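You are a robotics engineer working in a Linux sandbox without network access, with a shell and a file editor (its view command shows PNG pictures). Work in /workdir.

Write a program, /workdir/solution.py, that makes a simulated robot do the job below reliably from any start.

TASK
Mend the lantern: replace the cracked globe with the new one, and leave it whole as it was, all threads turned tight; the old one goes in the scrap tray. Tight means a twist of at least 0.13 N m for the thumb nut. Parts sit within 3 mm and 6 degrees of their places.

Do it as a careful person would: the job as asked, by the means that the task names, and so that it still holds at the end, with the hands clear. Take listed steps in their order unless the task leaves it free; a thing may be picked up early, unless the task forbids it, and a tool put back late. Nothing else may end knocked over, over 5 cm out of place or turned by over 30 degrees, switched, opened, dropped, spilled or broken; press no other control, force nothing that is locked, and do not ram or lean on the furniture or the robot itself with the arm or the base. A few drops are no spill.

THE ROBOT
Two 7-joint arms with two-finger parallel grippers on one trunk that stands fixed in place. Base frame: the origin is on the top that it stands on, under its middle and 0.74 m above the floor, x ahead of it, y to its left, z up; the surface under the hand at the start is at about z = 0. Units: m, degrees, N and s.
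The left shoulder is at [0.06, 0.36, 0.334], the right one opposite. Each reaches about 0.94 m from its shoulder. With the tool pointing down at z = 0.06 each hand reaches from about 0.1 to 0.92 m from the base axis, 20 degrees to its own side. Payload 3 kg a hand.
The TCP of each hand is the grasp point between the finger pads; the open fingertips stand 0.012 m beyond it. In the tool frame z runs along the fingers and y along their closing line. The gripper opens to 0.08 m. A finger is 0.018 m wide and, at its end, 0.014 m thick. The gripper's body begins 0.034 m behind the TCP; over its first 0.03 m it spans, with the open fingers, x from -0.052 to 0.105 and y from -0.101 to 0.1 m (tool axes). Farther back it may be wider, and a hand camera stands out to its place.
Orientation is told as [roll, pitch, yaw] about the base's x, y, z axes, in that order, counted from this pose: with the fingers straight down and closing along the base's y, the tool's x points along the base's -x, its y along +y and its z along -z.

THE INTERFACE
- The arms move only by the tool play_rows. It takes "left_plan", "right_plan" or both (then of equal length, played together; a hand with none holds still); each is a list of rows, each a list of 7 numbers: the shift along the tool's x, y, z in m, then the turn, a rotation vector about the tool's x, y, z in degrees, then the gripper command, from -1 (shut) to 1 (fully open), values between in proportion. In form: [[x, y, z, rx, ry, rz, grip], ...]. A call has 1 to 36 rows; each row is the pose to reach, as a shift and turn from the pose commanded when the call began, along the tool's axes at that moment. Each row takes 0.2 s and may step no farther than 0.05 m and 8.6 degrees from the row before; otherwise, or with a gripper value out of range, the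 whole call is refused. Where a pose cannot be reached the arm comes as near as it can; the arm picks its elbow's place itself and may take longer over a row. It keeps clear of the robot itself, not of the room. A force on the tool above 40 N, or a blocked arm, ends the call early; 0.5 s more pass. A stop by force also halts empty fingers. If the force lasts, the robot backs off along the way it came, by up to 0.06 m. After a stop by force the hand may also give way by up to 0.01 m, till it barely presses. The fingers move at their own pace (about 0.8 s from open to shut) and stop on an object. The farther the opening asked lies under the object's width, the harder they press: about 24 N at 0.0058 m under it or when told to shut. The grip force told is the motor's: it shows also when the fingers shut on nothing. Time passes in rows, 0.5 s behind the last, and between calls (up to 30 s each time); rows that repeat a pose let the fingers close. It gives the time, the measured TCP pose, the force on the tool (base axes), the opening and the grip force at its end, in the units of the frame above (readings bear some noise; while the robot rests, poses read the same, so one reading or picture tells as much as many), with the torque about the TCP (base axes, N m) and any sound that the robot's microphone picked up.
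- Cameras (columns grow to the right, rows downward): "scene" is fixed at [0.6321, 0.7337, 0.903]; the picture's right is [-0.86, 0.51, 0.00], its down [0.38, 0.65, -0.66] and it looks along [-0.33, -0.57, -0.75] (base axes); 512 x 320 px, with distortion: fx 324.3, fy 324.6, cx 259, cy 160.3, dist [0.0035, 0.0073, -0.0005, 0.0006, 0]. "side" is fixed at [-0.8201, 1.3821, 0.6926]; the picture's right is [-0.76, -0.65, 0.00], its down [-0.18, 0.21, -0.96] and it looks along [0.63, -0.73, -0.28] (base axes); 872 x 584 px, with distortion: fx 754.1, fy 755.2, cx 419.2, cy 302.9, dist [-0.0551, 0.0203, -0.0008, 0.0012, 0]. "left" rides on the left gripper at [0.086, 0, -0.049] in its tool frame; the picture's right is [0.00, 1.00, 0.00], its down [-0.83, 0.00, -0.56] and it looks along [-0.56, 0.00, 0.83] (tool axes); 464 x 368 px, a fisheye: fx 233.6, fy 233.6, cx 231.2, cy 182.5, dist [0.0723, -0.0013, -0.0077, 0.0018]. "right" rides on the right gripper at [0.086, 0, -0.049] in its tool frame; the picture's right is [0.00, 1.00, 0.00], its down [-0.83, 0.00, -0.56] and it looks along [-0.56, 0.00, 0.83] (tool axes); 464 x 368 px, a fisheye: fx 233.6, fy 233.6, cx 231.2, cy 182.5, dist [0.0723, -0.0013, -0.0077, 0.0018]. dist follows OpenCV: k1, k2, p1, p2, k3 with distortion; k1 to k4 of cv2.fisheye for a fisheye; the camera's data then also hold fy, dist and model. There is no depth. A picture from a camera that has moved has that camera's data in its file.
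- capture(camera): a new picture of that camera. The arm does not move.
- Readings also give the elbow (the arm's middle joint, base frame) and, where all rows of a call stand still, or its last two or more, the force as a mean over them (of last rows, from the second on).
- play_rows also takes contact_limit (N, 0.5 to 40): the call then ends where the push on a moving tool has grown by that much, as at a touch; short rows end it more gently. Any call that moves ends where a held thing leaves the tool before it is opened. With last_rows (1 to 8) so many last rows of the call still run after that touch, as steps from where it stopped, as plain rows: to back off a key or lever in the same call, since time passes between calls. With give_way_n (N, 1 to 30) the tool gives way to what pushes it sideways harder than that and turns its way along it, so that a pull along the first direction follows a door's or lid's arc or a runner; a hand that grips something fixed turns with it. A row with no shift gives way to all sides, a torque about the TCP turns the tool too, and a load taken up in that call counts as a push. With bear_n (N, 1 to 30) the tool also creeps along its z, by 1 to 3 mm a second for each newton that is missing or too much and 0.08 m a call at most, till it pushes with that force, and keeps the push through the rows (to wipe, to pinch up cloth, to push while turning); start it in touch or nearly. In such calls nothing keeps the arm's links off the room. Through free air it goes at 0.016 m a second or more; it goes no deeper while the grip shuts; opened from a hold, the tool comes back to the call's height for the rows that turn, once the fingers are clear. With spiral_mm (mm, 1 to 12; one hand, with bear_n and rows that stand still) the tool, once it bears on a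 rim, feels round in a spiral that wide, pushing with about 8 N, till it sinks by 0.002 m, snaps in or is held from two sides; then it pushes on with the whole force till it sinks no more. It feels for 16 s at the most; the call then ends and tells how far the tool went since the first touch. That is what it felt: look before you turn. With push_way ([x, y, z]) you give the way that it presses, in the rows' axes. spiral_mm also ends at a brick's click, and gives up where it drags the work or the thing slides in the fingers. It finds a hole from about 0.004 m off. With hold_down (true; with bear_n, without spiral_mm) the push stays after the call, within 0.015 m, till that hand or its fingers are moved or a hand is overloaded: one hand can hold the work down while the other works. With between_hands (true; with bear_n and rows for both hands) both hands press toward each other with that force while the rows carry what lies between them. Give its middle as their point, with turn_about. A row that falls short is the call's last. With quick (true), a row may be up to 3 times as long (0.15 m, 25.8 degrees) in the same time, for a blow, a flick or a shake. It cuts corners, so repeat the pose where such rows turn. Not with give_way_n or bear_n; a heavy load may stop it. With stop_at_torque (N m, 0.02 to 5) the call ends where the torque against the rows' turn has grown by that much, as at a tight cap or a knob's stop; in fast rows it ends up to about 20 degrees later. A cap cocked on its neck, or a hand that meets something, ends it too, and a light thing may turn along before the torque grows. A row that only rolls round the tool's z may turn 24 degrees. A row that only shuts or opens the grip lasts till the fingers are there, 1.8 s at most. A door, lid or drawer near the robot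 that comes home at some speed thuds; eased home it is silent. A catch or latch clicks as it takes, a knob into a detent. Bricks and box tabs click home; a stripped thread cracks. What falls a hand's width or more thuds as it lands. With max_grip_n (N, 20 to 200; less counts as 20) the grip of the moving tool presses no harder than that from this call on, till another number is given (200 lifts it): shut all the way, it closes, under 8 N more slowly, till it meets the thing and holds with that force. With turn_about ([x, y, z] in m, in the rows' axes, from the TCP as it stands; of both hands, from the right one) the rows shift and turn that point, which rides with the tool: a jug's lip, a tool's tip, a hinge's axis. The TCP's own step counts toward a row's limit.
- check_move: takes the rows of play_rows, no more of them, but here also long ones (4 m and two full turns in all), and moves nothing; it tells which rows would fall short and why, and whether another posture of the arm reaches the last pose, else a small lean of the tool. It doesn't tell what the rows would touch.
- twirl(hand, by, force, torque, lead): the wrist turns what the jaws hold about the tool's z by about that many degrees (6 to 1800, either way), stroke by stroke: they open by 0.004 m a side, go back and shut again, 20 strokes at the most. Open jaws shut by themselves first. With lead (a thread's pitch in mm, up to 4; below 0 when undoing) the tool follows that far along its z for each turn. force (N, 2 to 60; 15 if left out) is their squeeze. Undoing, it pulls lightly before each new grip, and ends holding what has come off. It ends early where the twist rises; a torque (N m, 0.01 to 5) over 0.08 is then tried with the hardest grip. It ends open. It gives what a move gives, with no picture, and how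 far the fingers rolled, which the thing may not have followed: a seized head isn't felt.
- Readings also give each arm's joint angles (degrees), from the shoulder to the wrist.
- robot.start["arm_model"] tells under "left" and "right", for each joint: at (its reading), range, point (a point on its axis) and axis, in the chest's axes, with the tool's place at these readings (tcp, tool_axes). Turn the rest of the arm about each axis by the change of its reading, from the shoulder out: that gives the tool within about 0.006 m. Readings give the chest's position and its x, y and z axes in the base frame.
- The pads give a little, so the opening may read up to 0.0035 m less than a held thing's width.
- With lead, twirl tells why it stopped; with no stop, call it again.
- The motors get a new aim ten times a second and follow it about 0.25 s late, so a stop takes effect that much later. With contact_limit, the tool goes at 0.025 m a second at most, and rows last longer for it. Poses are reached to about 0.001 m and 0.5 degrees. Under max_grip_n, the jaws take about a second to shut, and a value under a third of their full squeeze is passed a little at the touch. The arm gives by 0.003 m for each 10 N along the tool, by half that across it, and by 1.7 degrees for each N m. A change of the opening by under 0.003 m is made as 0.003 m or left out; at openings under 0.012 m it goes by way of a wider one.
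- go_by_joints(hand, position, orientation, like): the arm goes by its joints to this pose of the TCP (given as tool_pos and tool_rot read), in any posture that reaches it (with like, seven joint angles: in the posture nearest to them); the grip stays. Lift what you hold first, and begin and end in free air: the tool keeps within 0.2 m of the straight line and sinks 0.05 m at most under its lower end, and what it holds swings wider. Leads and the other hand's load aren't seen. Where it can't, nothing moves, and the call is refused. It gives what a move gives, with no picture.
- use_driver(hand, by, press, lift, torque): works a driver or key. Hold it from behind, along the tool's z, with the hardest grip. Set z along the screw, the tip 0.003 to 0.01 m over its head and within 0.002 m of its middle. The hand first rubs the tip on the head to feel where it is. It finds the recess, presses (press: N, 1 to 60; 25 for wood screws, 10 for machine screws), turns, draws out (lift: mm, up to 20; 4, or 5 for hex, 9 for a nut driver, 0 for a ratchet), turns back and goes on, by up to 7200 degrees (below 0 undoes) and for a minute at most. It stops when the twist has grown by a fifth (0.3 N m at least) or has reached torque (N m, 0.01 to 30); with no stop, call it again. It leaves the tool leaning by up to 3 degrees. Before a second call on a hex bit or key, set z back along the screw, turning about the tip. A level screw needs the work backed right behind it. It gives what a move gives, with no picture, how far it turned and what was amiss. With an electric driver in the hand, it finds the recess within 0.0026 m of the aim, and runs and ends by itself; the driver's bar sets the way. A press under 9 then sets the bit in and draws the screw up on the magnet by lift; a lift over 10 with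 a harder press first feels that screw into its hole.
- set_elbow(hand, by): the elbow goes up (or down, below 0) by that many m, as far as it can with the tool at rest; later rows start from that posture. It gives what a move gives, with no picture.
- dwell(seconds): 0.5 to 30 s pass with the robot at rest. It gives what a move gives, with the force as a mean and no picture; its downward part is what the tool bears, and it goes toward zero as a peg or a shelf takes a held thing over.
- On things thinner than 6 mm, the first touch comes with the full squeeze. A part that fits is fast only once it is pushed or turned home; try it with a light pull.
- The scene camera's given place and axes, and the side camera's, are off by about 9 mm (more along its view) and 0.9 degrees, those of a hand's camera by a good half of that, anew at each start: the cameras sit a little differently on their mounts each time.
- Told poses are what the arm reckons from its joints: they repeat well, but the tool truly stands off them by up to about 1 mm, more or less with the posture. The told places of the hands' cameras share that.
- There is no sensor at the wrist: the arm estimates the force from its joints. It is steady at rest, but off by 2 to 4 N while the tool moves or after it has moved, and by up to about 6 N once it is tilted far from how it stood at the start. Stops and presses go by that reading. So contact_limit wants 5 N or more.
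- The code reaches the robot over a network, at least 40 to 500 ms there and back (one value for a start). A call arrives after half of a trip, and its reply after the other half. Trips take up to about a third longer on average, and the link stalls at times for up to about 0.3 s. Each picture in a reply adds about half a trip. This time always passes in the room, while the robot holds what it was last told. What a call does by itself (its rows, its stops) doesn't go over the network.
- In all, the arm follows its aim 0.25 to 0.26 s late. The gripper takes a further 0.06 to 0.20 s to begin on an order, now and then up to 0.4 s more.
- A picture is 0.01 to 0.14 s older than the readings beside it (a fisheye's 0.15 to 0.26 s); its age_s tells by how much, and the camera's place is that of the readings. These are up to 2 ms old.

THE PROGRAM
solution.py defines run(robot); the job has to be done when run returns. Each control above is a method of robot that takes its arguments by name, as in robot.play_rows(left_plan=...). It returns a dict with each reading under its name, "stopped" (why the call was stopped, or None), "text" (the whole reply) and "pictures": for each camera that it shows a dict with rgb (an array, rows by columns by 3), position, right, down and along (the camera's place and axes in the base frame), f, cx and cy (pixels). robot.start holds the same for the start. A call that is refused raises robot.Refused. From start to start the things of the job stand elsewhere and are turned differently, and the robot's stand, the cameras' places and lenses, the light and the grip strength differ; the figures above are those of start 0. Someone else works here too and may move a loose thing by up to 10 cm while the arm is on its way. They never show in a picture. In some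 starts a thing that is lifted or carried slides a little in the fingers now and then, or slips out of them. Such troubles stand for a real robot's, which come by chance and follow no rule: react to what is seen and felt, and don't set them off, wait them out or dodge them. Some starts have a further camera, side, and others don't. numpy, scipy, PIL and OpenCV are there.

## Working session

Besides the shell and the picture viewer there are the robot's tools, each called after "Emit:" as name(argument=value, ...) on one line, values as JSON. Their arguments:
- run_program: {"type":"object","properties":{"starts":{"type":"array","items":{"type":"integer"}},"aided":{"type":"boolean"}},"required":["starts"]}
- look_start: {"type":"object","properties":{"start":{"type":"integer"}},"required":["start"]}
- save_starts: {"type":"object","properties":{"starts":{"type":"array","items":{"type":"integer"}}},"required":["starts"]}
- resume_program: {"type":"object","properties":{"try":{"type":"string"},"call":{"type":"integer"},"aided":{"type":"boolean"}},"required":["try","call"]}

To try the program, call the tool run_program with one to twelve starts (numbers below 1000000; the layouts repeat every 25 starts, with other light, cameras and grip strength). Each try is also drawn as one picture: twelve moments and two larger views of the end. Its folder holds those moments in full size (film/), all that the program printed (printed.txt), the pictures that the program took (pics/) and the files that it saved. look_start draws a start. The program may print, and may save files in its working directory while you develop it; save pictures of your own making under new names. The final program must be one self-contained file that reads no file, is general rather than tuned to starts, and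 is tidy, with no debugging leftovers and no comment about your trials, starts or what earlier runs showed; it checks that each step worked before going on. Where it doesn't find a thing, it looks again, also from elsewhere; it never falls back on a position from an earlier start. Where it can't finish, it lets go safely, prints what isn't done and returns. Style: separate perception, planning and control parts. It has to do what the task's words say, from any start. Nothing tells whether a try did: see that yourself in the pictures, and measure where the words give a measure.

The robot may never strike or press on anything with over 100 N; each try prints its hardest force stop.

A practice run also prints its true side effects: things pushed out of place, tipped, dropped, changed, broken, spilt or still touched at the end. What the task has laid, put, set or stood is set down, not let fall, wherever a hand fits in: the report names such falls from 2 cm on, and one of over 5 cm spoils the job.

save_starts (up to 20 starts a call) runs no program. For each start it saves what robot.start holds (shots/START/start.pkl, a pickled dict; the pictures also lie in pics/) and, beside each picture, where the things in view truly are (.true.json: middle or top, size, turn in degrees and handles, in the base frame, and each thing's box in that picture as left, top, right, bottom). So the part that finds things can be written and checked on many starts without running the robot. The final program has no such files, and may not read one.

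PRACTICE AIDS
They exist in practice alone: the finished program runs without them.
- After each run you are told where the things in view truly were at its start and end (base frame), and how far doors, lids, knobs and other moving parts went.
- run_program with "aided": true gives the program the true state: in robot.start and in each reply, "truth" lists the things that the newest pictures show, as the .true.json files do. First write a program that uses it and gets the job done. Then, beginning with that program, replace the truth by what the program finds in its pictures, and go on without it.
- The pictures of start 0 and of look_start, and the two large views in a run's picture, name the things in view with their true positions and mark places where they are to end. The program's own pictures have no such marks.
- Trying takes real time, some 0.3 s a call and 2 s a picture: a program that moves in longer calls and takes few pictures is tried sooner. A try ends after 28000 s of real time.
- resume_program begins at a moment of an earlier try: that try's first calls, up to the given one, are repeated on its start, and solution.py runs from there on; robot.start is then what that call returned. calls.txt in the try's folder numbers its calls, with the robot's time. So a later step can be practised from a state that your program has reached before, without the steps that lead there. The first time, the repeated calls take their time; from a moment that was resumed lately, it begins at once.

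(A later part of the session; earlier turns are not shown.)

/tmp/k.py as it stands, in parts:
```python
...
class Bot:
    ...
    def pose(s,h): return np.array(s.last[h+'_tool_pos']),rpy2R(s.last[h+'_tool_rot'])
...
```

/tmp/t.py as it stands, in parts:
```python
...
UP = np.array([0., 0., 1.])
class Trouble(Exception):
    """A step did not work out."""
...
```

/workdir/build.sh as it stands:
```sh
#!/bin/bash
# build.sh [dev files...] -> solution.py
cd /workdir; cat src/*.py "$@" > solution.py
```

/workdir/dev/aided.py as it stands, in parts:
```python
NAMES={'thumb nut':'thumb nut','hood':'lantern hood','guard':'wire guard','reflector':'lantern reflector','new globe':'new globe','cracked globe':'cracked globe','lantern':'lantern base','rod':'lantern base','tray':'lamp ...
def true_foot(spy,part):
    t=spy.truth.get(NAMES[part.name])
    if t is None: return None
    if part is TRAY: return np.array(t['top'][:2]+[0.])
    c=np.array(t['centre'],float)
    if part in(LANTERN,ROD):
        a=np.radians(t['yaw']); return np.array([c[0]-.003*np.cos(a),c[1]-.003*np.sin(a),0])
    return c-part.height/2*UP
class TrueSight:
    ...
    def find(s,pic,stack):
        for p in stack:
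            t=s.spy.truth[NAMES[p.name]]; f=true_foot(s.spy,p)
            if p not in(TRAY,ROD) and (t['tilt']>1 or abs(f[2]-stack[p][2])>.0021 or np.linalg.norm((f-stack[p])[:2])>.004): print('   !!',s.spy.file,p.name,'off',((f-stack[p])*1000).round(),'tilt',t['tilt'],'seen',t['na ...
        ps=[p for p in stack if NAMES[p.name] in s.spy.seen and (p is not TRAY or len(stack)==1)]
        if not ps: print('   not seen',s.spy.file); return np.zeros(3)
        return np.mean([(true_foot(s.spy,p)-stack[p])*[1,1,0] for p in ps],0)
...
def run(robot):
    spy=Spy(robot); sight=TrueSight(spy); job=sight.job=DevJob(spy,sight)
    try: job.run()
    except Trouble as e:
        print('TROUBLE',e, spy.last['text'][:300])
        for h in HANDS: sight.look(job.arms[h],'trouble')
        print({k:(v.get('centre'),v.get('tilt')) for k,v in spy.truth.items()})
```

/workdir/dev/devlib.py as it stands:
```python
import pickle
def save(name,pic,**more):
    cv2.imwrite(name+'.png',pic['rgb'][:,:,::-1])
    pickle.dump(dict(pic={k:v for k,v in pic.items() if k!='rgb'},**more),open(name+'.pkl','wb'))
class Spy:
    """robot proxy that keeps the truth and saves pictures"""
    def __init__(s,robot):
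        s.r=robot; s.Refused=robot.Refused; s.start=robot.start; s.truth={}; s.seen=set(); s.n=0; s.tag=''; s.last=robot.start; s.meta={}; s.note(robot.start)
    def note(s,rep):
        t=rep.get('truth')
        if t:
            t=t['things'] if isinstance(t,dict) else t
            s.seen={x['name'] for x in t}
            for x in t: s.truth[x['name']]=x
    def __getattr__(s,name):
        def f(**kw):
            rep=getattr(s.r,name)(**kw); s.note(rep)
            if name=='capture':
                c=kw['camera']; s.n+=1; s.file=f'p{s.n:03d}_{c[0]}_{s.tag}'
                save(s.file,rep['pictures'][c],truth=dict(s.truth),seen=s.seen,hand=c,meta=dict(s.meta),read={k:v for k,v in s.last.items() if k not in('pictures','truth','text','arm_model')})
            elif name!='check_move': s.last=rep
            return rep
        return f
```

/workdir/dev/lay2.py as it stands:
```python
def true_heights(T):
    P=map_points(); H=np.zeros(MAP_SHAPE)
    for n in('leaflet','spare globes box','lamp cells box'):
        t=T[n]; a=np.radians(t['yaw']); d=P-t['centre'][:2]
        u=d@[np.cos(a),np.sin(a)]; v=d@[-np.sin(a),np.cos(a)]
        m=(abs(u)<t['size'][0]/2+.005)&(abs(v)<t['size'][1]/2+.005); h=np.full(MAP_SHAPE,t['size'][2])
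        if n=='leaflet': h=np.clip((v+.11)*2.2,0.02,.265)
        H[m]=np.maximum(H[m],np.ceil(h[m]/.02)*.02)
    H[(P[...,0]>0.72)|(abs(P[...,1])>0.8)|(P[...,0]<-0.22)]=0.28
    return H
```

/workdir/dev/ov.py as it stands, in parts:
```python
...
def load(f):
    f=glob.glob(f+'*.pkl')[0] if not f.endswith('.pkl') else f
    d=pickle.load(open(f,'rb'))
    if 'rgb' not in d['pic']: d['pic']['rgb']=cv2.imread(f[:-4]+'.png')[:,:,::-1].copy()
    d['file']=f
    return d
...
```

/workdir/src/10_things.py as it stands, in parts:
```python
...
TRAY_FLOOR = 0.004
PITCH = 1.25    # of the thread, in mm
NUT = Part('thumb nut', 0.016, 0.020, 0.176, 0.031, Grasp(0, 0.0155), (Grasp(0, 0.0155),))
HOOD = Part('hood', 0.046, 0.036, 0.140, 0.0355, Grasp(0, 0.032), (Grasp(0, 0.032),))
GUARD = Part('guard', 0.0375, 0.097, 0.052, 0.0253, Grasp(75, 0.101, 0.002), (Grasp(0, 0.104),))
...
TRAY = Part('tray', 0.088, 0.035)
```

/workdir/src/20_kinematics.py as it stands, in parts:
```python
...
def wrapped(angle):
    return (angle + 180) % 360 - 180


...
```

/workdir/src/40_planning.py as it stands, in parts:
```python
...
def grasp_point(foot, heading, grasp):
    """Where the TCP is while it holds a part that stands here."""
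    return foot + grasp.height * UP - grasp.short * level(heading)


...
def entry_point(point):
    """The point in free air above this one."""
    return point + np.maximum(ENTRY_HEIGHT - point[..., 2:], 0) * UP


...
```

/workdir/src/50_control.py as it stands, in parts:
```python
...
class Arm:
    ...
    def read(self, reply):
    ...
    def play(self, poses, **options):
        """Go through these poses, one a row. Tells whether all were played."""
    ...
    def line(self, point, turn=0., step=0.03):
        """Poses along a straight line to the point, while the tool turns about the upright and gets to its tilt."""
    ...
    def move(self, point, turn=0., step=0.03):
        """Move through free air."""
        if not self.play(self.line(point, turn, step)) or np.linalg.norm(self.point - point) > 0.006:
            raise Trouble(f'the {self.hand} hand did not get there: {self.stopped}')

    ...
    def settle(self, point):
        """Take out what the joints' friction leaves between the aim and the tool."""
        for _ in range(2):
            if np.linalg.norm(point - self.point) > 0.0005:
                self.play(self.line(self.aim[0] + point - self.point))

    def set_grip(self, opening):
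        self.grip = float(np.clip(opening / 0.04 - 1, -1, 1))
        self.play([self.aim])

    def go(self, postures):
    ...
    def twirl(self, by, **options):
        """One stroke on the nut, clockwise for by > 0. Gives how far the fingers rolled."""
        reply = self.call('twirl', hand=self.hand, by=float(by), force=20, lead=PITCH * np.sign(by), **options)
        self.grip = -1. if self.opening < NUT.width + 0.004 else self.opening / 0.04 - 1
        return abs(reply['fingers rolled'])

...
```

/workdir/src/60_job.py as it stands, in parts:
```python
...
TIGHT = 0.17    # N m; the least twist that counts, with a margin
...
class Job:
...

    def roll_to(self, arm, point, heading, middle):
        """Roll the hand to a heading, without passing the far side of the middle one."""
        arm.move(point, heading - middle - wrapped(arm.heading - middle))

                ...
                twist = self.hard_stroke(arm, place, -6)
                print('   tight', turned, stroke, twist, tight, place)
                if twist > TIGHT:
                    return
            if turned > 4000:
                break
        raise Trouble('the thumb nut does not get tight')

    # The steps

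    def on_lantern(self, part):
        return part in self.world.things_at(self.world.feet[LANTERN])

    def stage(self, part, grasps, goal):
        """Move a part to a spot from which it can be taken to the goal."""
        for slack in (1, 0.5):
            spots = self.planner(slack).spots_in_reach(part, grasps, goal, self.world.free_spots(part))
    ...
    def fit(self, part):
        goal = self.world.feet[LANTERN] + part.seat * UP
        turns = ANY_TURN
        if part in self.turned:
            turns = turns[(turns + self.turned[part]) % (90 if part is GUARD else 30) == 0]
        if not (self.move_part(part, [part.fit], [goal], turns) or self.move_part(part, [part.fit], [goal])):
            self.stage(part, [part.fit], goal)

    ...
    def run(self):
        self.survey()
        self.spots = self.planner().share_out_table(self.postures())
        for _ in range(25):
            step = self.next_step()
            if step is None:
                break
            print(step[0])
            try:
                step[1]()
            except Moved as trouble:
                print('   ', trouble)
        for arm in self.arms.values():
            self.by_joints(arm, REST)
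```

View /workdir/pics/m.png

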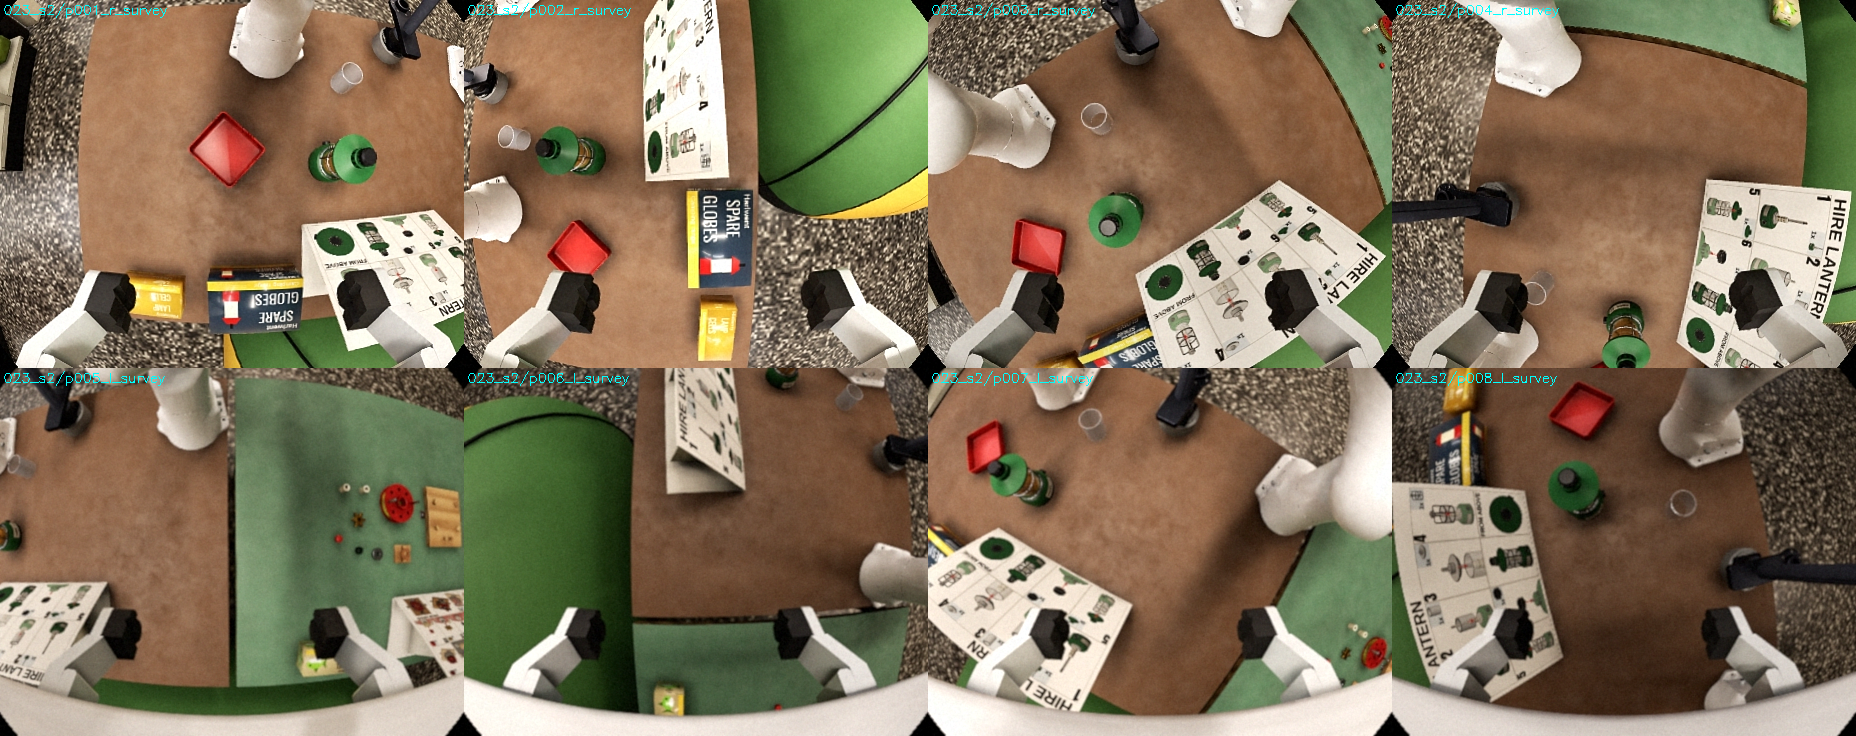

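```bash
cd /workdir
python3 - <<'EOF'
p='/workdir/src/60_job.py'; s=open(p).read()
old=s[s.index("    def roll_to(self"):s.index("    # The steps")]
new='''    def wind_up(self, arm, point, swing, turn):
        """Bring the open hand to a heading from which it can make this turn over the nut."""
        middle = sum(swing) / 2
        heading = middle + wrapped(arm.heading - middle)
        fits = swing[0] - 2 <= heading + turn <= swing[1] + 2
        arm.move(point, 0. if fits else swing[turn < 0] - heading)
        arm.settle(point)

    def pressed_stroke(self, arm, point, swing, turn):
        """Turn the nut while pressing on it, so that the lantern stays put. Gives the twist left at the end."""
        self.wind_up(arm, point, swing, turn)
        arm.set_grip(0)
        if abs(arm.opening - NUT.width) > 0.003:
            raise Trouble('the fingers did not get the thumb nut')
        arm.play(arm.line(arm.aim[0] - 0.003 * UP))
        arm.play(arm.line(arm.aim[0] - 0.001 * UP, turn))
        twist = arm.torque[2]
        arm.set_grip(NUT.width + 0.016)
        print('      stroke', turn, round((arm.torque[2] - twist) * np.sign(turn), 2), arm.point)
        return (arm.torque[2] - twist) * np.sign(turn)

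    def unscrew(self, arm):
        point, swing = grasp_point(self.world.feet[NUT], 0., NUT.fit), self.swing(arm)
        arm.set_grip(NUT.width + 0.016)
        turned, easy = 0., 0
        for _ in range(150):
            if easy < 2:
                easy = easy + 1 if self.pressed_stroke(arm, point, swing, 20) < 0.05 else 0
                continue
            self.wind_up(arm, point + turned / 360 * PITCH / 1000 * UP, swing, swing[1] - swing[0])
            turned += arm.twirl(swing[0] - swing[1])
            if arm.grip < -0.9:
                self.world.feet[NUT] = arm.point - NUT.fit.height * UP
                print('   off after', turned, arm.point, swing)
                return
            if arm.stopped:
                print('   ', arm.stopped)
                easy = 0
            if turned > 1.5 * THREAD:
                break
        raise Trouble('the thumb nut does not come off')

    def screw_on(self, arm):
        """Run the nut down till shortly before its seat, then feel for the seat and tighten in short strokes."""
        point, swing = grasp_point(self.world.feet[NUT], 0., NUT.fit), self.swing(arm)
        arm.set_grip(NUT.width + 0.016)
        left = THREAD
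        while left > 150:
            by = min(swing[1] - swing[0], left - 140)
            self.wind_up(arm, point + left / 360 * PITCH / 1000 * UP, swing, -by)
            left -= max(arm.twirl(by), 10)
            if arm.stopped:
                print('   ', left, arm.stopped)
        for _ in range(60):
            twists = [self.pressed_stroke(arm, point, swing, -18)]
            while 0.07 < max(twists) and len(twists) < 9:
                twists.append(self.pressed_stroke(arm, point, swing, -8))
                if len(twists) > 3 and max(twists[1:]) > TIGHT:
                    return
                if len(twists) > 2 and max(twists[1:]) < 0.05:
                    break
        raise Trouble('the thumb nut does not get tight')

'''
s=s.replace(old,new)
s=s.replace('''            except Moved as trouble:
                print('   ', trouble)
''','''            except Moved as trouble:
                print('   ', trouble)
                for arm in self.arms.values():
                    arm.move(entry_point(arm.aim[0]))
''')
open(p,'w').write(s)
p='/workdir/src/10_things.py'; s=open(p).read()
s=s.replace("PITCH = 1.25    # of the thread, in mm\n","PITCH = 1.25    # of the thread, in mm\nTHREAD = 2160.  # the turn from the thread's start to the nut's seat\n")
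open(p,'w').write(s)
p='/workdir/src/50_control.py'; s=open(p).read()
s=s.replace('''        self.grip = float(np.clip(opening / 0.04 - 1, -1, 1))
        self.play([self.aim])
''','''        letting_go = self.grip == -1 and opening > 0
        self.grip = float(np.clip(opening / 0.04 - 1, -1, 1))
        self.play([self.aim])
        if letting_go:
            self.aim = self.point, self.aim[1]
''')
open(p,'w').write(s)
p='/workdir/dev/aided.py'; s=open(p).read()
s=s.replace("            t=s.spy.truth[NAMES[p.name]]; f=true_foot(s.spy,p)\n","            if NAMES[p.name] not in s.spy.truth: continue\n            t=s.spy.truth[NAMES[p.name]]; f=true_foot(s.spy,p)\n")
s=s.replace("    t=spy.truth.get(NAMES[part.name])\n","    t=spy.truth.get(NAMES[part.name])\n    if part is TRAY and 'scrap tray' in spy.truth: return np.array(spy.truth['scrap tray']['centre'][:2]+[0.])\n")
open(p,'w').write(s)
EOF
python3 - <<'EOF'
import pickle,numpy as np
from scipy.spatial.transform import Rotation
for s in range(25):
    d=pickle.load(open(f'/workdir/shots/{s}/start.pkl','rb')); o=[]
    for h in('left','right'):
        R=Rotation.from_euler('xyz',d[h+'_tool_rot'],degrees=True).as_matrix()@np.diag([-1,1,-1.]); p=d['pictures'][h]
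        o.append(f"{(R.T@(np.array(p['position'])-d[h+'_tool_pos'])).round(3)} {(R.T@p['along']).round(2)} f{p['f']:.0f} {p['rgb'].shape[:2]} {p['cx']:.0f},{p['cy']:.0f}")
    print(s,*o,list(d['pictures']))
EOF
./build.sh dev/devlib.py dev/lay2.py dev/aided.py && python3 -c "import solution"
```

```text
0 [ 0.087  0.001 -0.048] [-0.56  0.    0.83] f234 (368, 464) 231,182 [ 0.085  0.001 -0.049] [-0.56  0.    0.83] f234 (368, 464) 231,182 ['scene', 'right', 'left', 'side']
1 [ 0.085  0.001 -0.048] [-0.56 -0.    0.83] f234 (368, 464) 231,182 [ 0.085 -0.001 -0.049] [-0.56 -0.    0.83] f234 (368, 464) 231,182 ['scene', 'right', 'left', 'side']
2 [ 0.088  0.002 -0.047] [-0.56 -0.    0.83] f234 (368, 464) 231,182 [ 0.085  0.001 -0.049] [-0.56 -0.    0.83] f234 (368, 464) 231,182 ['scene', 'right', 'left', 'side']
3 [ 0.087 -0.001 -0.048] [-0.56 -0.    0.83] f234 (368, 464) 231,182 [ 0.086  0.001 -0.049] [-0.56 -0.    0.83] f234 (368, 464) 231,182 ['scene', 'right', 'left', 'side']
4 [ 0.085 -0.001 -0.048] [-0.56 -0.    0.83] f234 (368, 464) 231,182 [ 0.087 -0.001 -0.049] [-0.56 -0.    0.83] f234 (368, 464) 231,182 ['scene', 'right', 'left', 'side']
5 [ 0.087 -0.001 -0.048] [-0.56  0.    0.83] f234 (368, 464) 231,182 [ 0.087  0.    -0.049] [-0.56  0.    0.83] f234 (368, 464) 231,182 ['scene', 'right', 'left', 'side']
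6 [ 0.087 -0.    -0.049] [-0.56 -0.    0.83] f234 (368, 464) 231,182 [ 0.086  0.001 -0.049] [-0.56 -0.    0.83] f234 (368, 464) 231,182 ['scene', 'right', 'left', 'side']
7 [ 0.085  0.001 -0.048] [-0.56  0.    0.83] f234 (368, 464) 231,182 [ 0.085 -0.001 -0.049] [-0.56 -0.    0.83] f234 (368, 464) 231,182 ['scene', 'right', 'left', 'side']
8 [ 0.087 -0.    -0.048] [-0.56 -0.    0.83] f234 (368, 464) 231,182 [ 0.086  0.002 -0.049] [-0.56 -0.    0.83] f234 (368, 464) 231,182 ['scene', 'right', 'left', 'side']
9 [ 0.086 -0.001 -0.048] [-0.56 -0.    0.83] f234 (368, 464) 231,182 [ 0.087 -0.001 -0.049] [-0.56 -0.    0.83] f234 (368, 464) 231,182 ['scene', 'right', 'left', 'side']
10 [ 0.085 -0.001 -0.048] [-0.56  0.    0.83] f234 (368, 464) 231,182 [ 0.086 -0.001 -0.049] [-0.56 -0.    0.83] f234 (368, 464) 231,182 ['scene', 'right', 'left', 'side']
11 [ 0.087  0.    -0.048] [-0.56 -0.    0.83] f234 (368, 464) 231,182 [ 0.086  0.001 -0.049] [-0.56  0.    0.83] f234 (368, 464) 231,182 ['scene', 'right', 'left', 'side']
12 [ 0.085  0.001 -0.048] [-0.56  0.    0.83] f234 (368, 464) 231,182 [ 0.085 -0.    -0.049] [-0.56  0.    0.83] f234 (368, 464) 231,182 ['scene', 'right', 'left', 'side']
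13 [ 0.086 -0.001 -0.048] [-0.56 -0.    0.83] f234 (368, 464) 231,182 [ 0.088  0.    -0.049] [-0.56 -0.    0.83] f234 (368, 464) 231,182 ['scene', 'right', 'left', 'side']
14 [ 0.086 -0.001 -0.048] [-0.56  0.    0.83] f234 (368, 464) 231,182 [ 0.087  0.001 -0.049] [-0.56  0.    0.83] f234 (368, 464) 231,182 ['scene', 'right', 'left', 'side']
15 [ 0.087  0.001 -0.048] [-0.56  0.    0.83] f234 (368, 464) 231,182 [ 0.085  0.001 -0.049] [-0.56  0.    0.83] f234 (368, 464) 231,182 ['scene', 'right', 'left', 'side']
16 [ 0.086  0.001 -0.048] [-0.56 -0.    0.83] f234 (368, 464) 231,182 [ 0.085 -0.    -0.049] [-0.56  0.    0.83] f234 (368, 464) 231,182 ['scene', 'right', 'left', 'side']
17 [ 0.086 -0.001 -0.048] [-0.56 -0.    0.83] f234 (368, 464) 231,182 [ 0.088 -0.    -0.049] [-0.56 -0.    0.83] f234 (368, 464) 231,182 ['scene', 'right', 'left', 'side']
18 [ 0.087 -0.001 -0.048] [-0.56  0.    0.83] f234 (368, 464) 231,182 [ 0.087  0.001 -0.049] [-0.56  0.    0.83] f234 (368, 464) 231,182 ['scene', 'right', 'left', 'side']
19 [ 0.086 -0.001 -0.048] [-0.56 -0.    0.83] f234 (368, 464) 231,182 [ 0.087 -0.    -0.049] [-0.56  0.    0.83] f234 (368, 464) 231,182 ['scene', 'right', 'left', 'side']
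20 [ 0.087  0.001 -0.048] [-0.56  0.    0.83] f234 (368, 464) 231,182 [ 0.085  0.001 -0.049] [-0.56 -0.    0.83] f234 (368, 464) 231,182 ['scene', 'right', 'left', 'side']
21 [ 0.086 -0.001 -0.048] [-0.56  0.    0.83] f234 (368, 464) 231,182 [ 0.088  0.    -0.049] [-0.56  0.    0.83] f234 (368, 464) 231,182 ['scene', 'right', 'left', 'side']
22 [ 0.086 -0.001 -0.048] [-0.56 -0.    0.83] f234 (368, 464) 231,182 [ 0.088 -0.001 -0.049] [-0.56 -0.    0.83] f234 (368, 464) 231,182 ['scene', 'right', 'left', 'side']
23 [ 0.085 -0.001 -0.048] [-0.56 -0.    0.83] f234 (368, 464) 231,182 [ 0.087 -0.001 -0.049] [-0.56 -0.    0.83] f234 (368, 464) 231,182 ['scene', 'right', 'left', 'side']
24 [ 0.085 -0.    -0.048] [-0.56 -0.    0.83] f234 (368, 464) 231,182 [ 0.086 -0.001 -0.049] [-0.56 -0.    0.83] f234 (368, 464) 231,182 ['scene', 'right', 'left', 'side']
```

Emit:
run_program(starts=[4,5,6,7,9,10], aided=true)

```text
start 4: the program crashed; ended at 117 s after 66 calls; force stops 0; side effects: none; picture: runs/025_start4/film.png
truly, at the start (base frame, m): lantern base middle [0.154, -0.019, 0.095], turned -53.0 degrees; new globe middle [0.158, 0.135, 0.035], turned -162.0 degrees; lantern reflector middle [0.152, -0.017, 0.126], turned -53.0 degrees; wire guard middle [0.152, -0.017, 0.101], turned -53.0 degrees; lantern hood middle [0.152, -0.017, 0.158], turned -53.0 degrees; thumb nut middle [0.152, -0.017, 0.186], turned -53.0 degrees; cracked globe middle [0.152, -0.017, 0.087], turned -53.0 degrees; lamp scrap top [0.16, -0.189, 0.004], turned -113.0 degrees; spare globes box middle [0.6, -0.05, 0.045], turned -89.0 degrees; lamp cells box middle [0.6, -0.29, 0.035], turned -92.0 degrees; leaflet middle [0.475, 0.372, 0.133], turned -75.0 degrees
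truly, at the end (base frame, m): lantern base middle [0.154, -0.019, 0.095], turned -53.0 degrees; new globe middle [0.158, 0.135, 0.035], turned -162.0 degrees; lantern reflector middle [0.152, -0.017, 0.126], turned -53.0 degrees; wire guard middle [0.152, -0.017, 0.101], turned -53.0 degrees; lantern hood middle [0.152, -0.017, 0.158], turned -53.0 degrees; thumb nut middle [0.152, -0.017, 0.186], turned 0.0 degrees; cracked globe middle [0.152, -0.017, 0.087], turned -53.0 degrees; lamp scrap top [0.16, -0.189, 0.004], turned -113.0 degrees; scrap tray middle [0.16, -0.189, 0.018], turned -113.0 degrees
take off the thumb nut
   t 54.9 left tilt 0 hd 345.0 turn 0.0 goal [ 0.33 -0.21  0.  ] merit 4.0 [-31.  60. 111. 149. -57.  74. -76.]
   yaw before base -53.0 nut -53.0 rel 0.0 z 0.186 t 89.6
      stroke 20 0.21 [ 0.1524 -0.0167  0.1912]
      stroke 20 -0.01 [ 0.152  -0.0167  0.1918]
      stroke 20 -0.06 [ 0.152  -0.0168  0.1914]
Traceback (most recent call last):
  File "solution.py", line 1066, in run
    try: job.run()
         ~~~~~~~^^
  File "solution.py", line 976, in run
    step[1]()
    ~~~~~~~^^
  File "solution.py", line 958, in <lambda>
    return f'take off the {part.name}', lambda: self.take_off(part)
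                                                ~~~~~~~~~~~~~^^^^^^
  File "solution.py", line 937, in take_off
    if not (self.move_part(part, [part.fit], [self.spots[part]])
            ~~~~~~~~~~~~~~^^^^^^^^^^^^^^^^^^^^^^^^^^^^^^^^^^^^^^
  File "solution.py", line 839, in move_part
    self.transfer(part, plan, turns)
    ~~~~~~~~~~~~~^^^^^^^^^^^^^^^^^^^
  File "solution.py", line 1053, in transfer
    return super().transfer(part,plan,turns)
           ~~~~~~~~~~~~~~~~^^^^^^^^^^^^^^^^^
  File "solution.py", line 822, in transfer
    self.unscrew(arm)
    ~~~~~~~~~~~~^^^^^
  File "solution.py", line 1061, in unscrew
    s.yaws(arm,'before'); super().unscrew(arm); s.yaws(arm,'off')
                          ~~~~~~~~~~~~~~~^^^^^
  File "solution.py", line 889, in unscrew
    self.wind_up(arm, point + turned / 360 * PITCH / 1000 * UP, swing, swing[1] - swing[0])
    ~~~~~~~~~~~~^^^^^^^^^^^^^^^^^^^^^^^^^^^^^^^^^^^^^^^^^^^^^^^^^^^^^^^^^^^^^^^^^^^^^^^^^^^
  File "solution.py", line 865, in wind_up
    arm.move(point, 0. if fits else swing[turn < 0] - heading)
                                    ~~~~~^^^^^^^^^^
TypeError: list indices must be integers or slices, not numpy.bool

start 5: the program crashed; ended at 127 s after 66 calls; force stops 0; side effects: none; picture: runs/025_start5/film.png
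truly, at the start (base frame, m): lantern base middle [0.286, 0.316, 0.095], turned -99.0 degrees; new globe middle [0.224, 0.132, 0.035], turned 171.0 degrees; lantern reflector middle [0.286, 0.319, 0.126], turned -99.0 degrees; wire guard middle [0.286, 0.319, 0.101], turned -99.0 degrees; lantern hood middle [0.286, 0.319, 0.158], turned -99.0 degrees; thumb nut middle [0.286, 0.319, 0.186], turned -99.0 degrees; cracked globe middle [0.286, 0.319, 0.087], turned -99.0 degrees; lamp scrap top [0.194, -0.158, 0.004], turned -65.0 degrees; leaflet middle [0.524, 0.435, 0.133], turned -77.0 degrees; spare globes box middle [0.65, 0.0, 0.045], turned -89.0 degrees
truly, at the end (base frame, m): lantern base middle [0.285, 0.316, 0.095], turned -98.0 degrees; new globe middle [0.224, 0.132, 0.035], turned 171.0 degrees; lantern reflector middle [0.286, 0.319, 0.126], turned -98.0 degrees; wire guard middle [0.286, 0.319, 0.101], turned -98.0 degrees; lantern hood middle [0.286, 0.319, 0.158], turned -98.0 degrees; thumb nut middle [0.286, 0.319, 0.186], turned -39.0 degrees; cracked globe middle [0.286, 0.319, 0.087], turned -98.0 degrees; lamp scrap top [0.194, -0.158, 0.004], turned -65.0 degrees; leaflet middle [0.524, 0.435, 0.133], turned -77.0 degrees
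take off the thumb nut
   t 61.5 right tilt 0 hd 315.0 turn -45.0 goal [0.33 0.21 0.  ] merit 2.1 [ 28.  58.  69.  78. -53.  80. -39.]
   yaw before base -99.0 nut -99.0 rel 0.0 z 0.186 t 101.3
      stroke 20 0.12 [0.2861 0.3193 0.1915]
      stroke 20 0.01 [0.2865 0.3191 0.1911]
      stroke 20 -0.02 [0.286  0.319  0.1914]
Traceback (most recent call last):
  File "solution.py", line 1066, in run
    try: job.run()
         ~~~~~~~^^
  File "solution.py", line 976, in run
    step[1]()
    ~~~~~~~^^
  File "solution.py", line 958, in <lambda>
    return f'take off the {part.name}', lambda: self.take_off(part)
                                                ~~~~~~~~~~~~~^^^^^^
  File "solution.py", line 937, in take_off
    if not (self.move_part(part, [part.fit], [self.spots[part]])
            ~~~~~~~~~~~~~~^^^^^^^^^^^^^^^^^^^^^^^^^^^^^^^^^^^^^^
  File "solution.py", line 839, in move_part
    self.transfer(part, plan, turns)
    ~~~~~~~~~~~~~^^^^^^^^^^^^^^^^^^^
  File "solution.py", line 1053, in transfer
    return super().transfer(part,plan,turns)
           ~~~~~~~~~~~~~~~~^^^^^^^^^^^^^^^^^
  File "solution.py", line 822, in transfer
    self.unscrew(arm)
    ~~~~~~~~~~~~^^^^^
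  File "solution.py", line 1061, in unscrew
    s.yaws(arm,'before'); super().unscrew(arm); s.yaws(arm,'off')
                          ~~~~~~~~~~~~~~~^^^^^
  File "solution.py", line 889, in unscrew
    self.wind_up(arm, point + turned / 360 * PITCH / 1000 * UP, swing, swing[1] - swing[0])
    ~~~~~~~~~~~~^^^^^^^^^^^^^^^^^^^^^^^^^^^^^^^^^^^^^^^^^^^^^^^^^^^^^^^^^^^^^^^^^^^^^^^^^^^
  File "solution.py", line 865, in wind_up
    arm.move(point, 0. if fits else swing[turn < 0] - heading)
                                    ~~~~~^^^^^^^^^^
TypeError: list indices must be integers or slices, not numpy.bool

start 6: the program crashed; ended at 114 s after 68 calls; force stops 0; side effects: none; picture: runs/025_start6/film.png
truly, at the start (base frame, m): lantern base middle [0.259, 0.14, 0.095], turned -81.0 degrees; new globe middle [0.084, 0.205, 0.035], turned -97.0 degrees; lantern reflector middle [0.259, 0.142, 0.126], turned -81.0 degrees; wire guard middle [0.259, 0.142, 0.101], turned -81.0 degrees; lantern hood middle [0.259, 0.142, 0.158], turned -81.0 degrees; thumb nut middle [0.259, 0.142, 0.186], turned -81.0 degrees; cracked globe middle [0.259, 0.142, 0.087], turned -81.0 degrees; lamp scrap top [0.194, -0.16, 0.004], turned -72.0 degrees; leaflet middle [0.437, 0.549, 0.133], turned -80.0 degrees; spare globes box middle [0.6, 0.0, 0.045], turned -89.0 degrees
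truly, at the end (base frame, m): lantern base middle [0.259, 0.14, 0.095], turned -81.0 degrees; new globe middle [0.084, 0.205, 0.035], turned -97.0 degrees; wire guard middle [0.259, 0.142, 0.101], turned -81.0 degrees; lantern hood middle [0.259, 0.142, 0.158], turned -81.0 degrees; thumb nut middle [0.259, 0.143, 0.186], turned -22.0 degrees; cracked globe middle [0.259, 0.142, 0.087], turned -81.0 degrees; lamp scrap top [0.194, -0.16, 0.004], turned -72.0 degrees; scrap tray middle [0.194, -0.16, 0.018], turned -72.0 degrees; spare globes box middle [0.6, 0.0, 0.045], turned -89.0 degrees
take off the thumb nut
   t 50.8 right tilt 0 hd 330.0 turn -15.0 goal [0.54 0.24 0.  ] merit 3.9 [ -6.  18.  77. 125. -23.  53. -66.]
   yaw before base -81.0 nut -81.0 rel 0.0 z 0.186 t 90.5
      stroke 20 0.08 [0.2596 0.1423 0.1914]
      stroke 20 -0.04 [0.2582 0.1424 0.1921]
      stroke 20 -0.01 [0.2594 0.1425 0.1914]
Traceback (most recent call last):
  File "solution.py", line 1066, in run
    try: job.run()
         ~~~~~~~^^
  File "solution.py", line 976, in run
    step[1]()
    ~~~~~~~^^
  File "solution.py", line 958, in <lambda>
    return f'take off the {part.name}', lambda: self.take_off(part)
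                                                ~~~~~~~~~~~~~^^^^^^
  File "solution.py", line 937, in take_off
    if not (self.move_part(part, [part.fit], [self.spots[part]])
            ~~~~~~~~~~~~~~^^^^^^^^^^^^^^^^^^^^^^^^^^^^^^^^^^^^^^
  File "solution.py", line 839, in move_part
    self.transfer(part, plan, turns)
    ~~~~~~~~~~~~~^^^^^^^^^^^^^^^^^^^
  File "solution.py", line 1053, in transfer
    return super().transfer(part,plan,turns)
           ~~~~~~~~~~~~~~~~^^^^^^^^^^^^^^^^^
  File "solution.py", line 822, in transfer
    self.unscrew(arm)
    ~~~~~~~~~~~~^^^^^
  File "solution.py", line 1061, in unscrew
    s.yaws(arm,'before'); super().unscrew(arm); s.yaws(arm,'off')
                          ~~~~~~~~~~~~~~~^^^^^
  File "solution.py", line 889, in unscrew
    self.wind_up(arm, point + turned / 360 * PITCH / 1000 * UP, swing, swing[1] - swing[0])
    ~~~~~~~~~~~~^^^^^^^^^^^^^^^^^^^^^^^^^^^^^^^^^^^^^^^^^^^^^^^^^^^^^^^^^^^^^^^^^^^^^^^^^^^
  File "solution.py", line 865, in wind_up
    arm.move(point, 0. if fits else swing[turn < 0] - heading)
                                    ~~~~~^^^^^^^^^^
TypeError: list indices must be integers or slices, not numpy.bool

start 7: the program crashed; ended at 106 s after 63 calls; force stops 0; side effects: none; picture: runs/025_start7/film.png
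truly, at the start (base frame, m): lantern base middle [0.163, -0.228, 0.095], turned -24.0 degrees; new globe middle [0.281, -0.263, 0.035], turned -132.0 degrees; lantern reflector middle [0.16, -0.227, 0.126], turned -24.0 degrees; wire guard middle [0.16, -0.227, 0.101], turned -24.0 degrees; lantern hood middle [0.16, -0.227, 0.158], turned -24.0 degrees; thumb nut middle [0.16, -0.227, 0.186], turned -24.0 degrees; cracked globe middle [0.16, -0.227, 0.087], turned -24.0 degrees; lamp scrap top [0.285, -0.449, 0.004], turned 140.0 degrees; leaflet middle [0.561, 0.131, 0.133], turned -71.0 degrees; scrap tray middle [0.285, -0.449, 0.018], turned 140.0 degrees
truly, at the end (base frame, m): lantern base middle [0.163, -0.228, 0.095], turned -23.0 degrees; new globe middle [0.281, -0.263, 0.035], turned -132.0 degrees; lantern reflector middle [0.16, -0.227, 0.126], turned -23.0 degrees; wire guard middle [0.16, -0.227, 0.101], turned -23.0 degrees; lantern hood middle [0.16, -0.227, 0.158], turned -23.0 degrees; thumb nut middle [0.16, -0.227, 0.186], turned 31.0 degrees; cracked globe middle [0.16, -0.227, 0.087], turned -23.0 degrees; lamp scrap top [0.285, -0.449, 0.004], turned 140.0 degrees; scrap tray middle [0.285, -0.449, 0.018], turned 140.0 degrees
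take off the thumb nut
   t 54.8 left tilt 0 hd 105.0 turn 0.0 goal [ 0.39 -0.09  0.  ] merit 0.4 [ 55.  14.  26. 114.  -8.  53.  11.]
   yaw before base -24.0 nut -24.0 rel 0.0 z 0.186 t 78.1
      stroke 20 0.14 [ 0.1605 -0.2273  0.1908]
      stroke 20 0.0 [ 0.1598 -0.2267  0.189 ]
      stroke 20 0.0 [ 0.1598 -0.2274  0.1904]
Traceback (most recent call last):
  File "solution.py", line 1066, in run
    try: job.run()
         ~~~~~~~^^
  File "solution.py", line 976, in run
    step[1]()
    ~~~~~~~^^
  File "solution.py", line 958, in <lambda>
    return f'take off the {part.name}', lambda: self.take_off(part)
                                                ~~~~~~~~~~~~~^^^^^^
  File "solution.py", line 937, in take_off
    if not (self.move_part(part, [part.fit], [self.spots[part]])
            ~~~~~~~~~~~~~~^^^^^^^^^^^^^^^^^^^^^^^^^^^^^^^^^^^^^^
  File "solution.py", line 839, in move_part
    self.transfer(part, plan, turns)
    ~~~~~~~~~~~~~^^^^^^^^^^^^^^^^^^^
  File "solution.py", line 1053, in transfer
    return super().transfer(part,plan,turns)
           ~~~~~~~~~~~~~~~~^^^^^^^^^^^^^^^^^
  File "solution.py", line 822, in transfer
    self.unscrew(arm)
    ~~~~~~~~~~~~^^^^^
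  File "solution.py", line 1061, in unscrew
    s.yaws(arm,'before'); super().unscrew(arm); s.yaws(arm,'off')
                          ~~~~~~~~~~~~~~~^^^^^
  File "solution.py", line 889, in unscrew
    self.wind_up(arm, point + turned / 360 * PITCH / 1000 * UP, swing, swing[1] - swing[0])
    ~~~~~~~~~~~~^^^^^^^^^^^^^^^^^^^^^^^^^^^^^^^^^^^^^^^^^^^^^^^^^^^^^^^^^^^^^^^^^^^^^^^^^^^
  File "solution.py", line 865, in wind_up
    arm.move(point, 0. if fits else swing[turn < 0] - heading)
                                    ~~~~~^^^^^^^^^^
TypeError: list indices must be integers or slices, not numpy.bool

start 9: the program crashed; ended at 107 s after 71 calls; force stops 0; side effects: none; picture: runs/025_start9/film.png
truly, at the start (base frame, m): lantern base middle [0.075, 0.148, 0.095], turned -129.0 degrees; new globe middle [0.191, 0.014, 0.035], turned -141.0 degrees; lantern reflector middle [0.077, 0.15, 0.126], turned -129.0 degrees; wire guard middle [0.077, 0.15, 0.101], turned -129.0 degrees; lantern hood middle [0.077, 0.15, 0.158], turned -129.0 degrees; thumb nut middle [0.077, 0.15, 0.186], turned -129.0 degrees; cracked globe middle [0.077, 0.15, 0.087], turned -129.0 degrees; lamp scrap top [0.184, -0.205, 0.004], turned -70.0 degrees; spare globes box middle [0.55, -0.05, 0.045], turned -89.0 degrees; leaflet middle [0.401, 0.332, 0.133], turned -106.0 degrees
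truly, at the end (base frame, m): lantern base middle [0.075, 0.148, 0.095], turned -124.0 degrees; new globe middle [0.191, 0.014, 0.035], turned -141.0 degrees; lantern reflector middle [0.077, 0.151, 0.126], turned -124.0 degrees; wire guard middle [0.077, 0.151, 0.101], turned -124.0 degrees; lantern hood middle [0.077, 0.151, 0.158], turned -124.0 degrees; thumb nut middle [0.077, 0.151, 0.186], turned -75.0 degrees; cracked globe middle [0.077, 0.151, 0.087], turned -124.0 degrees; lamp scrap top [0.184, -0.205, 0.004], turned -70.0 degrees; leaflet middle [0.401, 0.332, 0.133], turned -106.0 degrees; scrap tray middle [0.184, -0.205, 0.018], turned -70.0 degrees
take off the thumb nut
   t 50.7 right tilt 0 hd 330.0 turn 0.0 goal [ 0.36 -0.15  0.  ] merit 2.9 [ -1.  26.  92. 130. -32.  55. -39.]
   yaw before base -129.0 nut -129.0 rel 0.0 z 0.186 t 82.7
      stroke 20 0.18 [0.0773 0.1514 0.1913]
      stroke 20 0.01 [0.0753 0.1501 0.1907]
      stroke 20 -0.01 [0.0769 0.1508 0.192 ]
Traceback (most recent call last):
  File "solution.py", line 1066, in run
    try: job.run()
         ~~~~~~~^^
  File "solution.py", line 976, in run
    step[1]()
    ~~~~~~~^^
  File "solution.py", line 958, in <lambda>
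    return f'take off the {part.name}', lambda: self.take_off(part)
                                                ~~~~~~~~~~~~~^^^^^^
  File "solution.py", line 937, in take_off
    if not (self.move_part(part, [part.fit], [self.spots[part]])
            ~~~~~~~~~~~~~~^^^^^^^^^^^^^^^^^^^^^^^^^^^^^^^^^^^^^^
  File "solution.py", line 839, in move_part
    self.transfer(part, plan, turns)
    ~~~~~~~~~~~~~^^^^^^^^^^^^^^^^^^^
  File "solution.py", line 1053, in transfer
    return super().transfer(part,plan,turns)
           ~~~~~~~~~~~~~~~~^^^^^^^^^^^^^^^^^
  File "solution.py", line 822, in transfer
    self.unscrew(arm)
    ~~~~~~~~~~~~^^^^^
  File "solution.py", line 1061, in unscrew
    s.yaws(arm,'before'); super().unscrew(arm); s.yaws(arm,'off')
                          ~~~~~~~~~~~~~~~^^^^^
  File "solution.py", line 889, in unscrew
    self.wind_up(arm, point + turned / 360 * PITCH / 1000 * UP, swing, swing[1] - swing[0])
    ~~~~~~~~~~~~^^^^^^^^^^^^^^^^^^^^^^^^^^^^^^^^^^^^^^^^^^^^^^^^^^^^^^^^^^^^^^^^^^^^^^^^^^^
  File "solution.py", line 865, in wind_up
    arm.move(point, 0. if fits else swing[turn < 0] - heading)
                                    ~~~~~^^^^^^^^^^
TypeError: list indices must be integers or slices, not numpy.bool

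start 10: the program crashed; ended at 126 s after 75 calls; force stops 0; side effects: none; picture: runs/025_start10/film.png
truly, at the start (base frame, m): lantern base middle [0.179, 0.098, 0.095], turned -153.0 degrees; new globe middle [0.131, -0.081, 0.035], turned -10.0 degrees; wire guard middle [0.181, 0.099, 0.101], turned -153.0 degrees; lantern hood middle [0.181, 0.099, 0.158], turned -153.0 degrees; thumb nut middle [0.181, 0.099, 0.186], turned -153.0 degrees; cracked globe middle [0.181, 0.099, 0.087], turned -153.0 degrees; lamp scrap top [0.218, -0.263, 0.004], turned -127.0 degrees; leaflet middle [0.588, 0.44, 0.133], turned -82.0 degrees; lamp cells box middle [0.65, -0.34, 0.035], turned -92.0 degrees; spare globes box middle [0.65, -0.1, 0.045], turned -89.0 degrees
truly, at the end (base frame, m): lantern base middle [0.18, 0.098, 0.095], turned -147.0 degrees; new globe middle [0.131, -0.081, 0.035], turned -10.0 degrees; wire guard middle [0.182, 0.099, 0.101], turned -147.0 degrees; lantern hood middle [0.182, 0.099, 0.158], turned -147.0 degrees; thumb nut middle [0.182, 0.099, 0.186], turned -86.0 degrees; cracked globe middle [0.182, 0.099, 0.087], turned -147.0 degrees; lamp scrap top [0.218, -0.263, 0.004], turned -127.0 degrees; scrap tray middle [0.218, -0.263, 0.018], turned -127.0 degrees
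take off the thumb nut
   t 59.4 right tilt 0 hd 300.0 turn 0.0 goal [0.33 0.   0.  ] merit 5.4 [ 15. -12.  60. 138.  14.  49. -55.]
   yaw before base -153.0 nut -153.0 rel 0.0 z 0.186 t 93.4
      stroke 20 0.17 [0.1809 0.0996 0.1898]
      stroke 20 0.09 [0.1824 0.099  0.1915]
      stroke 20 -0.01 [0.1808 0.0995 0.1913]
      stroke 20 -0.04 [0.1814 0.0993 0.1919]
Traceback (most recent call last):
  File "solution.py", line 1066, in run
    try: job.run()
         ~~~~~~~^^
  File "solution.py", line 976, in run
    step[1]()
    ~~~~~~~^^
  File "solution.py", line 958, in <lambda>
    return f'take off the {part.name}', lambda: self.take_off(part)
                                                ~~~~~~~~~~~~~^^^^^^
  File "solution.py", line 937, in take_off
    if not (self.move_part(part, [part.fit], [self.spots[part]])
            ~~~~~~~~~~~~~~^^^^^^^^^^^^^^^^^^^^^^^^^^^^^^^^^^^^^^
  File "solution.py", line 839, in move_part
    self.transfer(part, plan, turns)
    ~~~~~~~~~~~~~^^^^^^^^^^^^^^^^^^^
  File "solution.py", line 1053, in transfer
    return super().transfer(part,plan,turns)
           ~~~~~~~~~~~~~~~~^^^^^^^^^^^^^^^^^
  File "solution.py", line 822, in transfer
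    self.unscrew(arm)
    ~~~~~~~~~~~~^^^^^
  File "solution.py", line 1061, in unscrew
    s.yaws(arm,'before'); super().unscrew(arm); s.yaws(arm,'off')
                          ~~~~~~~~~~~~~~~^^^^^
  File "solution.py", line 889, in unscrew
    self.wind_up(arm, point + turned / 360 * PITCH / 1000 * UP, swing, swing[1] - swing[0])
    ~~~~~~~~~~~~^^^^^^^^^^^^^^^^^^^^^^^^^^^^^^^^^^^^^^^^^^^^^^^^^^^^^^^^^^^^^^^^^^^^^^^^^^^
  File "solution.py", line 865, in wind_up
    arm.move(point, 0. if fits else swing[turn < 0] - heading)
                                    ~~~~~^^^^^^^^^^
TypeError: list indices must be integers or slices, not numpy.bool
```

```bash
cd /workdir && sed -i 's/swing\[turn < 0\]/swing[int(turn < 0)]/' src/60_job.py && python3 - <<'EOF'
p='/workdir/dev/devlib.py'; s=open(p).read()
s='''import pickle,builtins,traceback
def print(*a):
    with open('log.txt','a') as f: builtins.print(*a,file=f)
    t=' '.join(map(str,a))
    if any(k in t for k in('TROUBLE','has been moved','yaw tight','CRASH','RESULT')): builtins.print(t[:400])
'''+s.replace('import pickle\n','')
open(p,'w').write(s)
p='/workdir/dev/aided.py'; s=open(p).read()
s=s.replace("        print('TROUBLE',e, spy.last['text'][:300])\n","        print('TROUBLE',e,'call',spy.calls); print(spy.last['text'][:600])\n")
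s+="    except Exception: print('CRASH',traceback.format_exc()[-380:])\n"
open(p,'w').write(s)
p='/workdir/dev/devlib.py'; s=open(p).read()
s=s.replace("s.n=0;","s.n=0; s.calls=0;").replace("            rep=getattr(s.r,name)(**kw); s.note(rep)\n","            rep=getattr(s.r,name)(**kw); s.note(rep); s.calls+=1\n            if rep.get('stopped'): print('      [stop]',s.calls,name,rep['stopped'][:150])\n            if 'sound' in rep or 'heard' in rep['text']: print('      [sound]',s.calls,{k:v for k,v in rep.items() if 'sound' in k or 'heard' in k})\n")
open(p,'w').write(s)
EOF
./build.sh dev/devlib.py dev/lay2.py dev/aided.py && python3 -c "import solution"
```

```text
(no output)
```

Emit:
run_program(starts=[4], aided=true)

```text
start 4: the program ran to its end; ended at 1038 s after 466 calls; force stops 0; side effects: none; picture: runs/026_start4/film.png
truly, at the start (base frame, m): lantern base middle [0.154, -0.019, 0.095], turned -53.0 degrees; new globe middle [0.158, 0.135, 0.035], turned -162.0 degrees; lantern reflector middle [0.152, -0.017, 0.126], turned -53.0 degrees; wire guard middle [0.152, -0.017, 0.101], turned -53.0 degrees; lantern hood middle [0.152, -0.017, 0.158], turned -53.0 degrees; thumb nut middle [0.152, -0.017, 0.186], turned -53.0 degrees; cracked globe middle [0.152, -0.017, 0.087], turned -53.0 degrees; lamp scrap top [0.16, -0.189, 0.004], turned -113.0 degrees; spare globes box middle [0.6, -0.05, 0.045], turned -89.0 degrees; lamp cells box middle [0.6, -0.29, 0.035], turned -92.0 degrees; leaflet middle [0.475, 0.372, 0.133], turned -75.0 degrees
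truly, at the end (base frame, m): lantern base middle [0.152, -0.021, 0.095], turned -70.0 degrees; new globe middle [0.151, -0.019, 0.087], turned 179.0 degrees; lantern reflector middle [0.151, -0.018, 0.125], turned 170.0 degrees; wire guard middle [0.151, -0.019, 0.101], turned -71.0 degrees; lantern hood middle [0.151, -0.018, 0.158], turned -103.0 degrees; thumb nut middle [0.151, -0.018, 0.186], turned -84.0 degrees; cracked globe middle [0.16, -0.19, 0.039], turned -126.0 degrees; lamp scrap top [0.16, -0.189, 0.004], turned -113.0 degrees
   yaw tight base -70.0 nut -84.0 rel 346.0 z 0.186 t 1020.8
```

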